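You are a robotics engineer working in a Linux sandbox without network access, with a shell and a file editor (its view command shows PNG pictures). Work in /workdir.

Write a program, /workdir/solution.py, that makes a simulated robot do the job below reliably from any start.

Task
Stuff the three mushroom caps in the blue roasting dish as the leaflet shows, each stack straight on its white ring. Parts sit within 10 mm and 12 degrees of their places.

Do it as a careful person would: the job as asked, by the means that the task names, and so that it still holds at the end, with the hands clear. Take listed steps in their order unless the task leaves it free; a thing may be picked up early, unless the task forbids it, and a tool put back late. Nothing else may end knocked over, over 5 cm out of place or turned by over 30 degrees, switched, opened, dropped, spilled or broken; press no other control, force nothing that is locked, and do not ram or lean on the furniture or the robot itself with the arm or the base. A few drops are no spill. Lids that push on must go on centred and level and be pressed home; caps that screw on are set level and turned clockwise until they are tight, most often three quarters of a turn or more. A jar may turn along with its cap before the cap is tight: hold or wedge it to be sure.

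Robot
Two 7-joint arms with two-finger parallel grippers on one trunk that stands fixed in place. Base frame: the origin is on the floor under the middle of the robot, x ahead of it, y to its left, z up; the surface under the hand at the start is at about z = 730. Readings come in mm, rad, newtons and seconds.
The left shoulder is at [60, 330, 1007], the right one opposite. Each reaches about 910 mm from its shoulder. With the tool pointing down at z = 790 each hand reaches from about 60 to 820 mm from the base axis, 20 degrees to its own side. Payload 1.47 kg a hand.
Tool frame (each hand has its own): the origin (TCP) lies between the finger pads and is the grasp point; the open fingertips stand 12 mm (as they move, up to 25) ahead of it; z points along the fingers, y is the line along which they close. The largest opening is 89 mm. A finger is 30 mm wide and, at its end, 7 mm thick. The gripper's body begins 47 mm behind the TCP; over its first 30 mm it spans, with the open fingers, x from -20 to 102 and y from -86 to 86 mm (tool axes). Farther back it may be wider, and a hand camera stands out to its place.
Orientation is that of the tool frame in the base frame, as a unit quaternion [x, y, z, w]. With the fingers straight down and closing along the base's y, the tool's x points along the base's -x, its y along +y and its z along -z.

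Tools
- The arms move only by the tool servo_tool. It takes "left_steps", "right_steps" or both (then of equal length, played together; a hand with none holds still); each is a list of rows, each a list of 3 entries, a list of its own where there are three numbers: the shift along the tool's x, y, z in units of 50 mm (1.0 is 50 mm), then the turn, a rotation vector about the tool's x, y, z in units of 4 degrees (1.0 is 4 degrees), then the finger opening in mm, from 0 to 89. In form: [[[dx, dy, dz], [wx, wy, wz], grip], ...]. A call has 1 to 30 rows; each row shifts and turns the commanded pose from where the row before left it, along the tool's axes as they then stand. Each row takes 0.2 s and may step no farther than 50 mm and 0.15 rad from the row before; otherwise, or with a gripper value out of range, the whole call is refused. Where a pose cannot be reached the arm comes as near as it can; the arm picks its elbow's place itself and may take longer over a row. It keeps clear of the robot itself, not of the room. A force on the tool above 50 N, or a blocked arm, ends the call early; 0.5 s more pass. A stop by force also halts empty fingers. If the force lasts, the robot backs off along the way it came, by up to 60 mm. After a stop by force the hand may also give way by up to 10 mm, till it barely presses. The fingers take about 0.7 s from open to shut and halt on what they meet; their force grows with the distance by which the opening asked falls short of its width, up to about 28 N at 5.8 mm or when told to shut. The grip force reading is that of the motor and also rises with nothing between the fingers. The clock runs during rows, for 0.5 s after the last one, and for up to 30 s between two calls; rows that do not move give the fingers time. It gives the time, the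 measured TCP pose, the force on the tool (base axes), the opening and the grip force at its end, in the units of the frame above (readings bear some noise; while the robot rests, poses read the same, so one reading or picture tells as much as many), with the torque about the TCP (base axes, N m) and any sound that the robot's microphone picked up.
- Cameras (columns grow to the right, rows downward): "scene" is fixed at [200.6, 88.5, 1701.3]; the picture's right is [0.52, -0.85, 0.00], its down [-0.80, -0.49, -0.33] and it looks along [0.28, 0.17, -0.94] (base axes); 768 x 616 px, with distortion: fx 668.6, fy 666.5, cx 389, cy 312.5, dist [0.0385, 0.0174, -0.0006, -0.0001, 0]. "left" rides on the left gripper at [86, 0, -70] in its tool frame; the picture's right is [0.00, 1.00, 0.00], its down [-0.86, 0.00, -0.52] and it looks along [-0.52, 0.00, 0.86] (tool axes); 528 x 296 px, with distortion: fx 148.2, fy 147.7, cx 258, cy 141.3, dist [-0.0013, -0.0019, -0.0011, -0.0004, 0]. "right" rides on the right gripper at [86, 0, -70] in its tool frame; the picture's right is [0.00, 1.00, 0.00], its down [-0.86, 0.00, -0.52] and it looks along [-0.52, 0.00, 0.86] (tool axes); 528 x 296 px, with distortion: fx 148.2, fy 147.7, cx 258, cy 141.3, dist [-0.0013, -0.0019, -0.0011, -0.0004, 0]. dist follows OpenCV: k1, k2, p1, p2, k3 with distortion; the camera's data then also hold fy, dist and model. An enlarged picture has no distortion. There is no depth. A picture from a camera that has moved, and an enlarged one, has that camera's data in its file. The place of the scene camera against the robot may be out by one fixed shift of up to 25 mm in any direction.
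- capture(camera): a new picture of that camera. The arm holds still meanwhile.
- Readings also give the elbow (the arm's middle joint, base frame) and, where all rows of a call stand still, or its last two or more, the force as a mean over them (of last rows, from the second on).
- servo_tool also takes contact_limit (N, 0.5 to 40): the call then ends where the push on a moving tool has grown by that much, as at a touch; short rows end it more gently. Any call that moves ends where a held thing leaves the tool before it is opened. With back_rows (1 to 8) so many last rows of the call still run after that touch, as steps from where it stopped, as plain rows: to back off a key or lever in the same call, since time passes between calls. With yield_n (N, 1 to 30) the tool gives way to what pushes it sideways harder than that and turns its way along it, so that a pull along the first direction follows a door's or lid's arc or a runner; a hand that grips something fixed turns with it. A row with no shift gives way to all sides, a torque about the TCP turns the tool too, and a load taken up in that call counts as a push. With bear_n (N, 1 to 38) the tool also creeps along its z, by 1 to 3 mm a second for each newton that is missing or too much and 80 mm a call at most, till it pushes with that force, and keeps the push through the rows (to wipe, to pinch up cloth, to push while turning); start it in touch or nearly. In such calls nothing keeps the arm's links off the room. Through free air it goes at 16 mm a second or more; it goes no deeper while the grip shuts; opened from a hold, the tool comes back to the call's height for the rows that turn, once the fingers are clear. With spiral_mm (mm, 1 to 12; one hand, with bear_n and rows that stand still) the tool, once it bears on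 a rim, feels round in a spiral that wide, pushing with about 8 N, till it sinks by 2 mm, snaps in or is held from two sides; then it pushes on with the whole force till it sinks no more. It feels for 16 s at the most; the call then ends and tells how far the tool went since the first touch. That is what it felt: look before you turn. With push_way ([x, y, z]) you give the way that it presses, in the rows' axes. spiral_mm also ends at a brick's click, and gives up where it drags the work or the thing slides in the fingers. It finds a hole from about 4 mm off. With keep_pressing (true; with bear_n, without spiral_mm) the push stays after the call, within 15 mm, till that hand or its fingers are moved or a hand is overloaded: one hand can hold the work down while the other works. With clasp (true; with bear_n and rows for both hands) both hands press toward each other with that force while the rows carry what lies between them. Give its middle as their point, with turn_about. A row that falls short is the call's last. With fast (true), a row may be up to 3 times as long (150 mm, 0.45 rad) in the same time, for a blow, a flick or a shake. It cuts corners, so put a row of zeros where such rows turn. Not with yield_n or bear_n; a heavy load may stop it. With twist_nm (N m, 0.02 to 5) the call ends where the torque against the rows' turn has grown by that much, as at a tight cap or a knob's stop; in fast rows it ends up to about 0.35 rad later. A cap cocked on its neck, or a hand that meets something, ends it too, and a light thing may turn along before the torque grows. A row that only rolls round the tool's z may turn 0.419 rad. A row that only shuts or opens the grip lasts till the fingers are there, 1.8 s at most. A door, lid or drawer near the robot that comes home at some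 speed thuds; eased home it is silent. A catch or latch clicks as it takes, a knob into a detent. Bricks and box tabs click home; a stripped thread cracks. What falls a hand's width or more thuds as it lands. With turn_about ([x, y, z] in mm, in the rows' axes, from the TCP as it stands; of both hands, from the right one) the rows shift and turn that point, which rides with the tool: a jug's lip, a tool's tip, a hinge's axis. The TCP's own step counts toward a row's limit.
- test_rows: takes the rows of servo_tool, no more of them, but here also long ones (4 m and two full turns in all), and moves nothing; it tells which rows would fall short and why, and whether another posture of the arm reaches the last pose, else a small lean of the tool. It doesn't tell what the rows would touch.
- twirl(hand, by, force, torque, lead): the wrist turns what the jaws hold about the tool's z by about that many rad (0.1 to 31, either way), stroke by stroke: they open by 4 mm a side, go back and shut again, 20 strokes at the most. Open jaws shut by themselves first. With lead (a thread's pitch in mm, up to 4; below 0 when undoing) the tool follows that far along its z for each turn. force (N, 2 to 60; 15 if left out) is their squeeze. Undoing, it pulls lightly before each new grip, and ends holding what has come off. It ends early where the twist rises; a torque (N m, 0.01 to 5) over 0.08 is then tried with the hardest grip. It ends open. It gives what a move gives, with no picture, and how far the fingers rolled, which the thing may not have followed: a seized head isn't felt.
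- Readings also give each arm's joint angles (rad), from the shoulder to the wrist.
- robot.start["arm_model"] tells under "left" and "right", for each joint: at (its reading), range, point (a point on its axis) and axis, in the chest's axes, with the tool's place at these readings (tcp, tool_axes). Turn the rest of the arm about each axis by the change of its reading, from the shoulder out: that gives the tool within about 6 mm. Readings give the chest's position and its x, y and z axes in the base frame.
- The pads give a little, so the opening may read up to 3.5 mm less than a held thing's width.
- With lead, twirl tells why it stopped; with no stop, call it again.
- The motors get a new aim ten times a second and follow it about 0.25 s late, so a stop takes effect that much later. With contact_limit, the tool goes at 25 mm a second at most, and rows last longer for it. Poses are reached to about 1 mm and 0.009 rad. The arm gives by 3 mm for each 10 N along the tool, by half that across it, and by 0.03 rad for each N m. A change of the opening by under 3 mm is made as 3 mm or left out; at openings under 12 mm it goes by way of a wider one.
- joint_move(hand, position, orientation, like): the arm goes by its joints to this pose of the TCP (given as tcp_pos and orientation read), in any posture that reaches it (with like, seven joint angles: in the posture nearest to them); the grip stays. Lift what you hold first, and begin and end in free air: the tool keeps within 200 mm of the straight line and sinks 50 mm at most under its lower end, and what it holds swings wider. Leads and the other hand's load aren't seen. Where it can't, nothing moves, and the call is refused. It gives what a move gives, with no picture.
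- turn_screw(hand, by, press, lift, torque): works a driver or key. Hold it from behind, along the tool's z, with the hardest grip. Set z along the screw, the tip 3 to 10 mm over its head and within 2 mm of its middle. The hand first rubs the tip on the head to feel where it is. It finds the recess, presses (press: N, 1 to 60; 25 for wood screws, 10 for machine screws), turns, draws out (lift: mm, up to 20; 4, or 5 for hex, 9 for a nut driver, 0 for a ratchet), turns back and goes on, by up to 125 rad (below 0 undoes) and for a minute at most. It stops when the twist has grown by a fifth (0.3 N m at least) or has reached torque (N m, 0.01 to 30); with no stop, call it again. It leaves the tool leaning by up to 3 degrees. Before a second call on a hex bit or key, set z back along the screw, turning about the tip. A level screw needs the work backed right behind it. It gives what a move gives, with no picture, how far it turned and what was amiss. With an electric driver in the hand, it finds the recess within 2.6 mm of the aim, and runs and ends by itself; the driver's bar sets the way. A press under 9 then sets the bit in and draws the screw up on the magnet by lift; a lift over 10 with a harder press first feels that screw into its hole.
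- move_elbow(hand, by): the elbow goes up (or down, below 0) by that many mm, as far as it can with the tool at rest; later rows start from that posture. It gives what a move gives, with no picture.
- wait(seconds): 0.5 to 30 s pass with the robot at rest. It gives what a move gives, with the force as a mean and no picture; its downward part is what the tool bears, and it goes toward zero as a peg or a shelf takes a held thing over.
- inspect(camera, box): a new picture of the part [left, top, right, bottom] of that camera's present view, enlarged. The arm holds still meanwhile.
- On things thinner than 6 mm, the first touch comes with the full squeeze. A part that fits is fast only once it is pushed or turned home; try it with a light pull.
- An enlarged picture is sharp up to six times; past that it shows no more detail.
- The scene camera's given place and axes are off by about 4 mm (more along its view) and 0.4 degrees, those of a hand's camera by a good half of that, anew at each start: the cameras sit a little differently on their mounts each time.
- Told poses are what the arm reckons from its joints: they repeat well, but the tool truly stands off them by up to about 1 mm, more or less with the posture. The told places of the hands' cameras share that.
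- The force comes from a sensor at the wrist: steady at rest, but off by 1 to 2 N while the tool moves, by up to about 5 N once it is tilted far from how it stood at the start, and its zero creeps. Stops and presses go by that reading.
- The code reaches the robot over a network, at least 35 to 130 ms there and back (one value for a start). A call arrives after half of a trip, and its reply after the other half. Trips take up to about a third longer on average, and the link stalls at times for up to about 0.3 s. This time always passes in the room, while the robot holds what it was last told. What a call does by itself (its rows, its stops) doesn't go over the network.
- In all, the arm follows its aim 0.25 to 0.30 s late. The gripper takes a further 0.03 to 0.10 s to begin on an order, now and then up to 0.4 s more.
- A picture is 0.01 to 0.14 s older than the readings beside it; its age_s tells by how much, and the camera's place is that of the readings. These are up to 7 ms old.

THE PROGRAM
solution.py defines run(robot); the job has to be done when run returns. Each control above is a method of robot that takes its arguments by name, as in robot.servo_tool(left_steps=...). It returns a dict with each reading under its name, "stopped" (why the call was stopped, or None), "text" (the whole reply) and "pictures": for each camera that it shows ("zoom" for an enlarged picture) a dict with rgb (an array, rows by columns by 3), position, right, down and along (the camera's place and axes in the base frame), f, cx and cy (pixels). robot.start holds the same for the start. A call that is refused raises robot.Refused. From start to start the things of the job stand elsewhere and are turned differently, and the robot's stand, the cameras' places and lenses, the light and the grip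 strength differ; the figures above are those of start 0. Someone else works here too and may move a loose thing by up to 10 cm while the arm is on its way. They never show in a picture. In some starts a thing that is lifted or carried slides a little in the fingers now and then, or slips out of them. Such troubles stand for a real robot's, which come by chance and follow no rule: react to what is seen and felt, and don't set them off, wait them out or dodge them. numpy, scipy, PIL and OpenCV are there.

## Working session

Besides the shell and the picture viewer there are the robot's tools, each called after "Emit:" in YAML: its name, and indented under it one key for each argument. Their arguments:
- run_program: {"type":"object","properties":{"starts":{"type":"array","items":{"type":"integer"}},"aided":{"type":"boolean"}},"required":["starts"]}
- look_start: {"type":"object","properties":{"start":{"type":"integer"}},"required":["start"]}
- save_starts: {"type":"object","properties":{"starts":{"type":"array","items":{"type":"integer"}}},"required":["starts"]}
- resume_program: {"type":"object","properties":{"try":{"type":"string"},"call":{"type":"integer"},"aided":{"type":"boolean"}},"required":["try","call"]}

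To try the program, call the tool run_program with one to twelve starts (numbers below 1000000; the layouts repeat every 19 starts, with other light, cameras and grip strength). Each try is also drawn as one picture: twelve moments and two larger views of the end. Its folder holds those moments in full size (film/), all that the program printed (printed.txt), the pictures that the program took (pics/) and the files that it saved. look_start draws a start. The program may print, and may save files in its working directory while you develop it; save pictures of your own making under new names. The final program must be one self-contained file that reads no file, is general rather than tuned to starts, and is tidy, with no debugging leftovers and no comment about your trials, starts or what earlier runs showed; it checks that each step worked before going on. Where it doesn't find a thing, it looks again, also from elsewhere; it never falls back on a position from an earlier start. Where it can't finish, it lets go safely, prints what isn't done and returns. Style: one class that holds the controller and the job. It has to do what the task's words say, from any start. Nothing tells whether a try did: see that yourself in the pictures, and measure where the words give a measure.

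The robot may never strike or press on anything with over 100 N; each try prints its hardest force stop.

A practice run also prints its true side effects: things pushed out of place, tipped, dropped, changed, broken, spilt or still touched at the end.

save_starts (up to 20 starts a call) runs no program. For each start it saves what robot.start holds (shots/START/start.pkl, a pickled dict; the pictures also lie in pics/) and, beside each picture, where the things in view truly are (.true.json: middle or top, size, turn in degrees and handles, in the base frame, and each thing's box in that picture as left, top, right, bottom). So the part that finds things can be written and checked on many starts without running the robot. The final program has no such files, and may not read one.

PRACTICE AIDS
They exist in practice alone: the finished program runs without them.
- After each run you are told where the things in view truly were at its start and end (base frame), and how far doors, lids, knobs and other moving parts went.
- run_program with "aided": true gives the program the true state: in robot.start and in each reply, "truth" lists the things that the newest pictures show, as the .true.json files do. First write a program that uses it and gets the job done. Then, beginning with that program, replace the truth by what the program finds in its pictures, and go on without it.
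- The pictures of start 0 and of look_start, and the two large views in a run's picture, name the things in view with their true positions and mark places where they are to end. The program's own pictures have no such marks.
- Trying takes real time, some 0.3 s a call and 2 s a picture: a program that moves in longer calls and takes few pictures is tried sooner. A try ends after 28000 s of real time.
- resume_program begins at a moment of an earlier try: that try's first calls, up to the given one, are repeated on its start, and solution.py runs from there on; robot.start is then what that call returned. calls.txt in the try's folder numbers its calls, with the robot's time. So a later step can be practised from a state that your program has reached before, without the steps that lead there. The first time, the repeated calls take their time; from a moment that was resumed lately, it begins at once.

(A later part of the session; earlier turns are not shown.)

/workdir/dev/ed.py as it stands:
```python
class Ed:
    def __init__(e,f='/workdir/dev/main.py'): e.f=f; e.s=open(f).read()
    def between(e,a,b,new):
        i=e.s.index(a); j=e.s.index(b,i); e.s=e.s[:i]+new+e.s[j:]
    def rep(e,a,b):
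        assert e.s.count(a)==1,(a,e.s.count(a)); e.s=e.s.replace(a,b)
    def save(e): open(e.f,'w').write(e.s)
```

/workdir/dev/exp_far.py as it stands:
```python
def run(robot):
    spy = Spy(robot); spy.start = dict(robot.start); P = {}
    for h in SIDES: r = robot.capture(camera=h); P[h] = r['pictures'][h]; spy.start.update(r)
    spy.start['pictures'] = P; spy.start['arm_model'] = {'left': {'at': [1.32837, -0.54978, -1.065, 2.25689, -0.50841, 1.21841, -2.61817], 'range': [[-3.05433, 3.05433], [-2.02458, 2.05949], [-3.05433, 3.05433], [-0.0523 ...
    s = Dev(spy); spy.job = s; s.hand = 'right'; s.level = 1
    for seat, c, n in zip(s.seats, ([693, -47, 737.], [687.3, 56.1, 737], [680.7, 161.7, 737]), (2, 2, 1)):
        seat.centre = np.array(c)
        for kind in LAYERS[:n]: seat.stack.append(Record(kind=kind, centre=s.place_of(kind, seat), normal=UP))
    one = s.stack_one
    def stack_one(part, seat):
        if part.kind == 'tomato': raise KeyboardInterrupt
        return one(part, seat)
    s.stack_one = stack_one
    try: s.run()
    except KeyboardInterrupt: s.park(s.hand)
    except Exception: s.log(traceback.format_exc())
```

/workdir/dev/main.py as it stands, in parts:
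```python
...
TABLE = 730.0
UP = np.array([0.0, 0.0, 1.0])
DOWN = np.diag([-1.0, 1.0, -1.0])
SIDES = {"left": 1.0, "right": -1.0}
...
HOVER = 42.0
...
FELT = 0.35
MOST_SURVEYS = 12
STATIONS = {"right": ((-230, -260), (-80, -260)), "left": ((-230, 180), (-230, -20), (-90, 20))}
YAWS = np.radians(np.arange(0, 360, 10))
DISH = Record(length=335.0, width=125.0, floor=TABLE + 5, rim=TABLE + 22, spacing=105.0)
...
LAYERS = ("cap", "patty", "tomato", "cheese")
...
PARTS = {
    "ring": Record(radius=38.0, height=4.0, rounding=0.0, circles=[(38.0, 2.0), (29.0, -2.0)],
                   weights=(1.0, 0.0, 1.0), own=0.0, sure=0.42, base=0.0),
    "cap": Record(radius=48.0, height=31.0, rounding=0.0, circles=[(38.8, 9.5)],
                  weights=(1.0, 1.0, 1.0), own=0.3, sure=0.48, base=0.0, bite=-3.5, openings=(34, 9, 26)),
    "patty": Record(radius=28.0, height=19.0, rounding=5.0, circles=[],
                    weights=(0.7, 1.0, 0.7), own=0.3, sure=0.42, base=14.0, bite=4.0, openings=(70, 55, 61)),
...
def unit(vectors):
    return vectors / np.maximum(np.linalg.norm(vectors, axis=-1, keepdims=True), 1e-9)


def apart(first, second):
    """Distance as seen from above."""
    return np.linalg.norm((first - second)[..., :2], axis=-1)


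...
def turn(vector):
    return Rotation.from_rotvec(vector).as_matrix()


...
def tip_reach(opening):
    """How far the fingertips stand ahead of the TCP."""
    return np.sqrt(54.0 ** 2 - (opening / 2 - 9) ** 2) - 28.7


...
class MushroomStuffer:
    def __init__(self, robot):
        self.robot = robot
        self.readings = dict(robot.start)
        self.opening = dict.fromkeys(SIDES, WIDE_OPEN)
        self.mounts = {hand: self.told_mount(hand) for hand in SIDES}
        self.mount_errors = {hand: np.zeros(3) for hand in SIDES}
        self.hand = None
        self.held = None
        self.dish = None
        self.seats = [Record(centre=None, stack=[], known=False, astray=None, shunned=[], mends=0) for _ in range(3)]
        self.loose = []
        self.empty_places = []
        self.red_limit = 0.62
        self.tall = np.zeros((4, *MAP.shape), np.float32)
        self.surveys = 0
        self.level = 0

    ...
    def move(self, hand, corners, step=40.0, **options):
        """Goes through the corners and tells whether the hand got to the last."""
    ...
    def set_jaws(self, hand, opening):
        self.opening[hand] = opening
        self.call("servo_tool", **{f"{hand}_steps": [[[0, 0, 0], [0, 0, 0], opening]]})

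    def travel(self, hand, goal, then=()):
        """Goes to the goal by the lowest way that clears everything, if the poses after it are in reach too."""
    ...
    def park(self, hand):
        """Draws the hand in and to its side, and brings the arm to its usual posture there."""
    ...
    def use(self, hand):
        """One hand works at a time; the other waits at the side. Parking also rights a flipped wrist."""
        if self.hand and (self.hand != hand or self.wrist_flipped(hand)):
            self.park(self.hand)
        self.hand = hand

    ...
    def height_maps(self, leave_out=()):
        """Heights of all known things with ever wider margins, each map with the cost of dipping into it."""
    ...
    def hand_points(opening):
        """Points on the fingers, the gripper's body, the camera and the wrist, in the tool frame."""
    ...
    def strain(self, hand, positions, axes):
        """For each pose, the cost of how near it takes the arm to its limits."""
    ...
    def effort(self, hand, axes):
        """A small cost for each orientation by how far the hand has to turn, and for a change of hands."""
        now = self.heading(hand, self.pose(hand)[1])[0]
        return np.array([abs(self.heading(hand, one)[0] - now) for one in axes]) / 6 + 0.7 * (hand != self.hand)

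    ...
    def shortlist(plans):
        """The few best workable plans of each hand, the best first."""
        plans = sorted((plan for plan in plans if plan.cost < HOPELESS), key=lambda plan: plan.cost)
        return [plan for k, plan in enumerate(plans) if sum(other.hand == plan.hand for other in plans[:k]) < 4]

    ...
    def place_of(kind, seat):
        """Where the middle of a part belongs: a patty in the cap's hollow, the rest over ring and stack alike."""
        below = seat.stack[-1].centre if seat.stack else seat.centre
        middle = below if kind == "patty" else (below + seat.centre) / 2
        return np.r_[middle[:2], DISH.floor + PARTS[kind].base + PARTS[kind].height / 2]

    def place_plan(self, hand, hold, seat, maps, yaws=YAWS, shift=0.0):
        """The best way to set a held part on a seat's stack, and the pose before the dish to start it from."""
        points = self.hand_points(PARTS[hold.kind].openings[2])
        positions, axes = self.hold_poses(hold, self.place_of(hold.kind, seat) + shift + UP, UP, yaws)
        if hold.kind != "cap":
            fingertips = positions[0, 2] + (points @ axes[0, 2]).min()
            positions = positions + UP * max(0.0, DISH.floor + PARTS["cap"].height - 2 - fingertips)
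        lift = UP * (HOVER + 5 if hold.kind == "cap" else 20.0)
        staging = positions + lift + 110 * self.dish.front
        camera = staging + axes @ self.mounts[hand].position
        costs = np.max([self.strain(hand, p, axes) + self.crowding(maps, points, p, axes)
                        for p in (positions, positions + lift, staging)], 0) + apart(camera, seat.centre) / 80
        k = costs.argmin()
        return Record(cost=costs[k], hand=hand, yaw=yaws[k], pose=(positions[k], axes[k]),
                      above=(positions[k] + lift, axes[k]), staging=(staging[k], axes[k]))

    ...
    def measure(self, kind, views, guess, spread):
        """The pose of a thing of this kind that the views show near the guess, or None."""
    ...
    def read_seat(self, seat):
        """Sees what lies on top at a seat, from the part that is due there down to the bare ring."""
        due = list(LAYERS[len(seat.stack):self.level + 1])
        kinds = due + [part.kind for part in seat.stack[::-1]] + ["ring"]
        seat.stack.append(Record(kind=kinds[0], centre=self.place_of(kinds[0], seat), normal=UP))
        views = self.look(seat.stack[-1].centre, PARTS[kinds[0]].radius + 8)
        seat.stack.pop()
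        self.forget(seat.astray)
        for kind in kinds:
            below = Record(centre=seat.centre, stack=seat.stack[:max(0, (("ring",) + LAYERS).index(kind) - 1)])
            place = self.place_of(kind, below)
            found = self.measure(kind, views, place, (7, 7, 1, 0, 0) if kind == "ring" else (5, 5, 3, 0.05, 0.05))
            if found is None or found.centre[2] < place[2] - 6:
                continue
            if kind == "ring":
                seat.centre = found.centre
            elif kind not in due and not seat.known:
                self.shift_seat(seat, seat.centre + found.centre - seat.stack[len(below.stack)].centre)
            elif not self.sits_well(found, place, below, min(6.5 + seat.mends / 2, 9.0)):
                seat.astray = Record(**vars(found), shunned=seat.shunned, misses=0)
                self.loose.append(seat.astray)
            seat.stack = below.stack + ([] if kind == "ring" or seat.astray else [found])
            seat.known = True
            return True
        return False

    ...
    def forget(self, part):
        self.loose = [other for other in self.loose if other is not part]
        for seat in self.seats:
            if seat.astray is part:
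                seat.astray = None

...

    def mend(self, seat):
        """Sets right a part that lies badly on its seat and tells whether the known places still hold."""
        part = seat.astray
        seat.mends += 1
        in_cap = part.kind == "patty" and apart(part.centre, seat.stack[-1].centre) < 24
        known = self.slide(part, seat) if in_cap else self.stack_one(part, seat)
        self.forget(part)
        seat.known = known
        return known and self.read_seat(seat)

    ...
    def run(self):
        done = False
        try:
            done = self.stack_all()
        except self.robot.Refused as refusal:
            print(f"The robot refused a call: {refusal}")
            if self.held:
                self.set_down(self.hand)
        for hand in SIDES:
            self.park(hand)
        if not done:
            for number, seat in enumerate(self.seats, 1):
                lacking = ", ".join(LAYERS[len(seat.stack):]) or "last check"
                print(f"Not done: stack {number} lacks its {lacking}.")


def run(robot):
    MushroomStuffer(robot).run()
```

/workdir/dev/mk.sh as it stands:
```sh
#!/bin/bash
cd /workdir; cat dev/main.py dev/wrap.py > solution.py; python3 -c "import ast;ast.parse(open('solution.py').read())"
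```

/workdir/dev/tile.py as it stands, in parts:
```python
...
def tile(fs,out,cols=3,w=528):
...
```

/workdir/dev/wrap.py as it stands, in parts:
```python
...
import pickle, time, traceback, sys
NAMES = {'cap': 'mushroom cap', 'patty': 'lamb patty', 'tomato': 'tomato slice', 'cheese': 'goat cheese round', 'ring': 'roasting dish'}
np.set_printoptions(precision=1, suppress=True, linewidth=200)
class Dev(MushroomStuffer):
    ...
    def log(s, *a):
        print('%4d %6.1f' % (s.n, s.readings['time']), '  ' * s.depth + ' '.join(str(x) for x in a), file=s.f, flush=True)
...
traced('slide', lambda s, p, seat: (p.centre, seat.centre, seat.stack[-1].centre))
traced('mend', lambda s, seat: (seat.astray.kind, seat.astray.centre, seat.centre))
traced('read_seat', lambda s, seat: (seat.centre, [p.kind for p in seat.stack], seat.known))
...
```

```bash
cd /workdir/dev; cp main.py main_031.py; cat > e3.py <<'E'
from ed import Ed
e=Ed()
e.rep('''    "patty": Record(radius=28.0''','''    "stuffed cap": Record(radius=48.0, height=31.0, rounding=0.0, circles=[(48.0, 12.0)],
                          weights=(1.0, 1.0, 1.0), own=0.0, sure=0.5),
    "patty": Record(radius=28.0''')
e.rep('''            fingertips = positions[0, 2] + (points @ axes[0, 2]).min()
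            positions = positions + UP * max(0.0, DISH.floor + PARTS["cap"].height - 2 - fingertips)
''','''            # The fingertips stay over the cap's rim, in which they would wedge as they open.
            fingertips = positions[0, 2] + (points @ axes[0, 2]).min()
            positions = positions + UP * max(0.0, DISH.floor + PARTS["cap"].height + 1 - fingertips)
''')
e.rep('''        self.forget(seat.astray)
        for kind in kinds:
''','''        self.forget(seat.astray)
        if seat.known and seat.stack and not self.cap_in_ring(seat, views):
            return seat.mends < MOST_MENDS and self.read_seat(seat)
        for kind in kinds:
''')
e.rep('''MOST_SURVEYS = 12
''','''MOST_SURVEYS = 12
MOST_PUSHES = 4
''')
e.rep('''        if seat.known and seat.stack and not self.cap_in_ring(seat, views):
            return seat.mends < MOST_MENDS and self.read_seat(seat)
''','''        if seat.known and seat.stack:
            cap = self.measure("stuffed cap", views, seat.stack[0].centre, (5, 5, 1, 0.03, 0.03))
            seat.cap_out = cap is not None and 7.5 < apart(cap.centre, seat.centre) < 30
            if seat.cap_out and seat.pushes < MOST_PUSHES and self.push_cap(cap, seat):
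                return self.read_seat(seat)
''')
e.rep('''        self.seats = [Record(centre=None, stack=[], known=False, astray=None, shunned=[], mends=0) for _ in range(3)]
''','''        self.seats = [Record(centre=None, stack=[], known=False, astray=None, shunned=[], mends=0, cap_out=False,
                             pushes=0) for _ in range(3)]
''')
e.rep('''    def mend(self, seat):
''','''    def push_cap(self, cap, seat):
        """Pushes a cap that has ridden out of its ring back in, with the fingers against its rim."""
        seat.pushes += 1
        opening, outward = 12, unit((cap.centre - seat.centre) * [1, 1, 0])
        end = np.r_[seat.centre[:2], DISH.rim + 4 + tip_reach(opening)] + (PARTS["cap"].radius + 14) * outward
        begin = end + (apart(cap.centre, seat.centre) + 8) * outward
        square = turn((np.arctan2(outward[1], outward[0]) + np.arange(4)[:, None] * np.pi / 2) * UP) @ DOWN
        crowding = self.crowding(self.height_maps(seat.stack), self.hand_points(opening), begin[None], square)
        plans = [Record(cost=cost, hand=hand, axes=axes) for hand in SIDES for axes, cost in
                 zip(square, crowding + self.strain(hand, np.tile(begin, (4, 1)), square) + self.effort(hand, square))]
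        for plan in self.shortlist(plans):
            hand, axes = plan.hand, plan.axes
            self.use(hand)
            self.set_jaws(hand, opening)
            if self.travel(hand, (begin + HOVER * UP, axes), then=[(begin, axes), (end, axes)]):
                if self.move(hand, [(begin, axes)], step=4.0, contact_limit=2.5):
                    self.move(hand, [(end, axes)], step=1.5, contact_limit=5.0)
                self.move(hand, [(begin, axes), (begin + HOVER * UP, axes)], step=8.0)
                return True
        return False

    def mend(self, seat):
''')
e.rep('''        if not done:
            for number, seat in enumerate(self.seats, 1):
                lacking = ", ".join(LAYERS[len(seat.stack):]) or "last check"
                print(f"Not done: stack {number} lacks its {lacking}.")
''','''        for number, seat in enumerate(self.seats, 1):
            if seat.cap_out:
                print(f"Not done: stack {number} is off its ring.")
            if not done:
                print(f"Not done: stack {number} lacks its {', '.join(LAYERS[len(seat.stack):]) or 'last check'}.")
''')
e.save()
E
python e3.py; awk 'length>120{print FILENAME": "FNR": "length}' main.py
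sed -i "s/'ring': 'roasting dish'}/'ring': 'roasting dish', 'stuffed cap': 'mushroom cap'}/; s/^traced('mend'/traced('push_cap', lambda s, c, seat: (c.centre, seat.centre))\ntraced('mend'/" wrap.py
python - <<'E'
F=open('/workdir/dev/exp_far.py').read().split('\n')
j=[i for i,l in enumerate(F) if 's = Dev(spy)' in l][0]
open('/workdir/dev/exp_cap.py','w').write('\n'.join(F[:j])+'''
    s = Dev(spy); spy.job = s; s.hand = 'left'; s.level = 1; s.opening['left'] = 61
    s.mount_errors = MOUNT
    for seat, c, n in zip(s.seats, ([634.3, 104.7, 737.], [639.3, 210.5, 737], [644.3, 316.4, 737]), (1, 2, 2)):
        seat.centre = np.array(c); seat.known = True
        for kind in LAYERS[:n]: seat.stack.append(Record(kind=kind, centre=s.place_of(kind, seat), normal=UP))
    s.dish = Record(centre=np.array([638, 213, 752.]), along=unit(np.array([.05, 1, 0])), front=unit(np.array([-1, .05, 0])))
    try:
        seat = s.seats[0]
        s.read_seat(seat)
        for _ in range(3):
            if seat.astray: s.mend(seat)
        s.park(s.hand)
    except Exception: s.log(traceback.format_exc())
'''.replace('MOUNT',open('/workdir/runs/031_start247/log.txt').read().strip().split('END ')[-1].replace('array','np.array')))
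E
tail -14 exp_cap.py | cut -c1-150; cat main.py wrap.py exp_cap.py > ../solution.py
```

```text
    spy.start['pictures'] = P; spy.start['arm_model'] = {'left': {'at': [1.32837, -0.54978, -1.065, 2.25689, -0.50841, 1.21841, -2.61817], 'range': [[
    s = Dev(spy); spy.job = s; s.hand = 'left'; s.level = 1; s.opening['left'] = 61
    s.mount_errors = {'left': np.array([ 2.8,  2.2, -0.8]), 'right': np.array([-2.8,  1.3, -3.7])}
    for seat, c, n in zip(s.seats, ([634.3, 104.7, 737.], [639.3, 210.5, 737], [644.3, 316.4, 737]), (1, 2, 2)):
        seat.centre = np.array(c); seat.known = True
        for kind in LAYERS[:n]: seat.stack.append(Record(kind=kind, centre=s.place_of(kind, seat), normal=UP))
    s.dish = Record(centre=np.array([638, 213, 752.]), along=unit(np.array([.05, 1, 0])), front=unit(np.array([-1, .05, 0])))
    try:
        seat = s.seats[0]
        s.read_seat(seat)
        for _ in range(3):
            if seat.astray: s.mend(seat)
        s.park(s.hand)
    except Exception: s.log(traceback.format_exc())
```

Emit:
resume_program:
  try: "031_start247"
  call: 332
  aided: true

```text
start 247: the program ran to its end; ended at 423 s after 49 calls; force stops 0; side effects: none; picture: runs/032_start247/film.png
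truly, at the start (base frame, mm): roasting dish middle [638.0, 213.0, 741.0], turned -93.0 degrees; mushroom cap middle [485.0, 366.0, 745.0], turned 91.0 degrees; lamb patty middle [464.0, -48.0, 747.0], turned 89.0 degrees; tomato slice middle [404.0, 467.0, 736.0], turned -14.0 degrees; goat cheese round middle [324.0, 52.0, 746.0], turned -164.0 degrees; mushroom cap middle [479.0, 202.0, 745.0], turned 126.0 degrees; lamb patty middle [547.0, -80.0, 747.0], turned 8.0 degrees; tomato slice middle [326.0, 220.0, 745.0], turned 149.0 degrees; goat cheese round middle [332.0, -21.0, 748.0], turned -52.0 degrees; mushroom cap middle [469.0, 58.0, 745.0], turned -175.0 degrees; lamb patty middle [644.0, -41.0, 747.0], turned -46.0 degrees; tomato slice middle [367.0, 134.0, 746.0], turned 140.0 degrees; goat cheese round middle [399.0, -100.0, 748.0], turned 163.0 degrees; lamb skewer middle [594.0, 487.0, 829.0], turned 90.0 degrees; lamb skewer middle [658.0, 487.0, 829.0], turned 137.0 degrees; lamb skewer middle [589.0, 551.0, 829.0], turned -176.0 degrees
truly, at the end (base frame, mm): roasting dish middle [638.0, 213.0, 741.0], turned -93.0 degrees; mushroom cap middle [643.0, 320.0, 750.0], turned 90.0 degrees; lamb patty middle [643.0, 320.0, 758.0], turned 159.0 degrees; tomato slice middle [404.0, 467.0, 736.0], turned -14.0 degrees; goat cheese round middle [324.0, 52.0, 746.0], turned -164.0 degrees; mushroom cap middle [639.0, 210.0, 751.0], turned 179.0 degrees; lamb patty middle [633.0, 109.0, 758.0], turned 98.0 degrees; tomato slice middle [326.0, 220.0, 745.0], turned 149.0 degrees; goat cheese round middle [332.0, -21.0, 748.0], turned -52.0 degrees; mushroom cap middle [632.0, 106.0, 750.0], turned -164.0 degrees; lamb patty middle [640.0, 209.0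, 759.0], turned 35.0 degrees; tomato slice middle [367.0, 134.0, 746.0], turned 140.0 degrees; goat cheese round middle [399.0, -100.0, 748.0], turned 163.0 degrees; mixing wheel middle [392.0, -375.0, 754.0], turned 90.0 degrees; lamb skewer middle [589.0, 551.0, 829.0], turned -176.0 degrees; lamb skewer middle [591.0, 613.0, 829.0], turned -82.0 degrees
```

```bash
cd /workdir/runs; d=$(ls -d *_start247 | tail -1); cut -c1-220 $d/log.txt; grep -v "^test\|inspect" $d/moves.txt | cut -c1-125
```

```text
   0  366.6 > read_seat (array([634.3, 104.7, 737. ]), ['cap'], True)
  10  373.1   fit read_seat stuffed cap 3 q 0.58 [639.8  82.7 752.6] tilt 11 from guess [  5.5 -22.    2.1] err [ 2.8 -1.3 -2.4] tt 14 
  10  373.1   fit read_seat stuffed cap 3 q 0.59 [640.5  82.3 755.4] tilt 14 from guess [ 0.7 -0.3  2.7] err [ 3.5 -1.7  0.4] tt 14 
  10  373.1   > push_cap (array([640.5,  82.3, 755.4]), array([634.3, 104.7, 737. ]))
  16  388.6   < push_cap True cpu 0.1 
  16  388.6   > read_seat (array([634.3, 104.7, 737. ]), ['cap'], True)
  26  394.6     fit read_seat stuffed cap 3 q 0.65 [634.9 104.1 750.9] tilt 4 from guess [ 0.6 -0.6  0.4] err [ 2.9 -1.9  0.9] tt 0 
  26  394.6     fit read_seat patty 3 q 0.64 [631.  115.  759.8] tilt 10 from guess [-3.3 10.3  1.3] err [ 1.  -1.   1.8] tt 0 
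  26  394.6     fit read_seat patty 3 q 0.64 [631.  115.  759.9] tilt 10 from guess [0.  0.  0.1] err [ 1.  -1.   1.9] tt 0 
  26  394.6   < read_seat True cpu 1.2 
  26  394.6 < read_seat True cpu 2.0 
  26  394.6 > mend ('patty', array([631. , 115. , 759.8]), array([634.3, 104.7, 737. ]))
  26  394.6   > slide (array([631. , 115. , 759.8]), array([634.3, 104.7, 737. ]), array([634.3, 104.7, 750.5]))
  31  404.5     STOP left stopped in row 11 (left hand): the force on the tool changed by as much as was asked; the commanded pose now l [630.8 114.4 793.1]
  33  409.2   < slide True cpu 0.1 
  33  409.2   > read_seat (array([634.3, 104.7, 737. ]), ['cap'], True)
  43  414.9     fit read_seat stuffed cap 3 q 0.66 [634.8 103.7 750.2] tilt 4 from guess [ 0.5 -1.  -0.3] err [ 2.8 -2.3  0.2] tt 0 
  43  414.9     fit read_seat patty 3 q 0.65 [634.1 107.1 758.9] tilt 7 from guess [-0.2  2.4  0.4] err [ 1.1 -1.9  0.9] tt 0 
  43  414.9   < read_seat True cpu 0.8 
  43  414.9 < mend True cpu 0.9 
1 367.7 servo_tool left 1 [634.8 103.2 826.4] yaw 180 lean 0 F [0.0, -0.1, -0.2] w 89 88.5 0.1 elb [252.1, 221.1, 1207.0] J [
3 369.2 servo_tool left 3 [614.2  14.9 846. ] yaw 180 lean 0 F [0.0, -0.2, -0.1] w 89 88.5 0.0 elb [245.1, 195.1, 1197.1] J [
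6 371.5 servo_tool left 3 [614.2 104.7 845.8] yaw 180 lean 0 F [-0.1, -0.1, -0.2] w 89 88.5 0.1 elb [234.0, 228.8, 1227.0] J 
9 373.1 servo_tool left 3 [614.7 196.1 846.1] yaw 180 lean 0 F [0.1, 0.1, -0.2] w 89 88.5 0.0 elb [227.1, 260.0, 1243.0] J [ 
11 376.1 servo_tool left 1 [614.8 196.6 846. ] yaw 180 lean 0 F [0.2, 0.3, -0.1] w 12 12.3 0.1 elb [227.1, 260.0, 1243.0] J [
13 378.0 servo_tool left 5 [658.4  13.8 823.5] yaw 195 lean 0 F [0.1, 0.5, -0.1] w 12 12.3 0.0 elb [276.2, 184.0, 1150.2] J [
14 380.9 servo_tool left 11 [659.9  16.2 782.1] yaw 196 lean 0 F [0.2, 0.1, 0.1] w 12 12.3 0.0 elb [282.9, 180.0, 1135.1] J [
15 385.7 servo_tool left 21 [651.9  44.  781.9] yaw 195 lean 0 F [0.1, -0.2, 0.0] w 12 12.3 0.1 elb [277.1, 189.9, 1155.2] J 
16 388.6 servo_tool left 11 [659.1  15.1 823.3] yaw 195 lean 0 F [0.1, 0.1, -0.3] w 12 12.3 0.0 elb [276.7, 186.3, 1151.0] J 
17 390.1 servo_tool left 1 [659.1  15.  823.5] yaw 195 lean 0 F [0.0, 0.2, -0.5] w 89 88.8 0.0 elb [276.7, 186.3, 1151.0] J [
19 391.4 servo_tool left 1 [646.1  14.1 846. ] yaw 200 lean 0 F [0.1, 0.4, -0.4] w 89 88.8 0.1 elb [265.1, 187.0, 1169.0] J [
22 393.0 servo_tool left 2 [615.1  98.1 846.1] yaw 200 lean 0 F [-0.1, 0.3, -0.2] w 89 88.8 0.0 elb [231.1, 217.1, 1223.1] J 
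25 394.6 servo_tool left 3 [584.7 183.7 845.8] yaw 200 lean 0 F [0.0, 0.2, 0.0] w 89 88.8 0.0 elb [203.0, 252.0, 1255.9] J [ 
27 397.2 servo_tool left 1 [584.8 183.2 845.7] yaw 200 lean 0 F [0.1, 0.0, 0.0] w 16 15.7 0.0 elb [204.0, 252.3, 1256.1] J [ 
29 399.3 servo_tool left 3 [631.4 115.7 825.2] yaw 180 lean 0 F [0.1, -0.1, -0.1] w 16 15.7 0.0 elb [249.0, 226.0, 1212.0] J 
30 401.6 servo_tool left 4 [630.6 113.9 806.4] yaw 180 lean 0 F [0.1, 0.2, -0.2] w 16 15.7 0.0 elb [254.1, 223.0, 1205.9] J [
31 404.5 servo_tool left 11 [630.8 114.4 793.1] yaw 180 lean 0 F [0.1, 0.2, 0.3] w 16 15.7 0.0 elb [257.9, 220.0, 1200.1] J [
32 407.3 servo_tool left 11 [634.3 105.6 792. ] yaw 180 lean 0 F [-1.0, 1.6, 3.0] w 16 16.0 1.1 elb [260.9, 217.9, 1195.9] J 
33 409.2 servo_tool left 6 [633.4 104.6 832.3] yaw 180 lean 0 F [0.2, 0.3, -0.3] w 16 15.7 0.0 elb [250.1, 223.1, 1209.8] J [
34 410.7 servo_tool left 1 [633.4 104.6 832.2] yaw 180 lean 0 F [0.1, 0.2, -0.3] w 89 88.8 0.0 elb [250.1, 223.1, 1209.8] J [
36 412.0 servo_tool left 3 [614.8  16.  846.3] yaw 180 lean 0 F [-0.4, 0.5, -0.3] w 89 88.8 0.1 elb [245.0, 197.0, 1198.1] J 
39 413.5 servo_tool left 2 [613.5 105.  845.8] yaw 180 lean 1 F [-0.1, 0.4, -0.2] w 89 88.8 0.0 elb [235.0, 231.0, 1226.8] J 
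42 414.9 servo_tool left 3 [614.2 193.8 846.1] yaw 180 lean 0 F [0.1, 0.2, 0.5] w 89 88.8 0.1 elb [226.9, 260.1, 1243.9] J [ 
45 417.8 servo_tool left 6 [399.7 194.7 969.9] yaw 180 lean 0 F [-0.2, 0.1, -0.2] w 89 88.8 0.0 elb [21.9, 373.9, 1298.9] J [
46 421.0 servo_tool left 13 [ 250.6  569.9 1018.9] yaw 90 lean 0 F [-0.3, 0.0, -0.3] w 89 88.8 0.1 elb [-146.0, 498.1, 1141.0
47 422.5 joint_move left 0 [ 251.3  570.  1018.9] yaw 90 lean 0 F [0.1, 0.0, -0.2] w 89 88.8 0.1 elb [-116.0, 356.1, 1245.0] 
```

```bash
cd /workdir/dev; bash mk.sh
```

```text
(no output)
```

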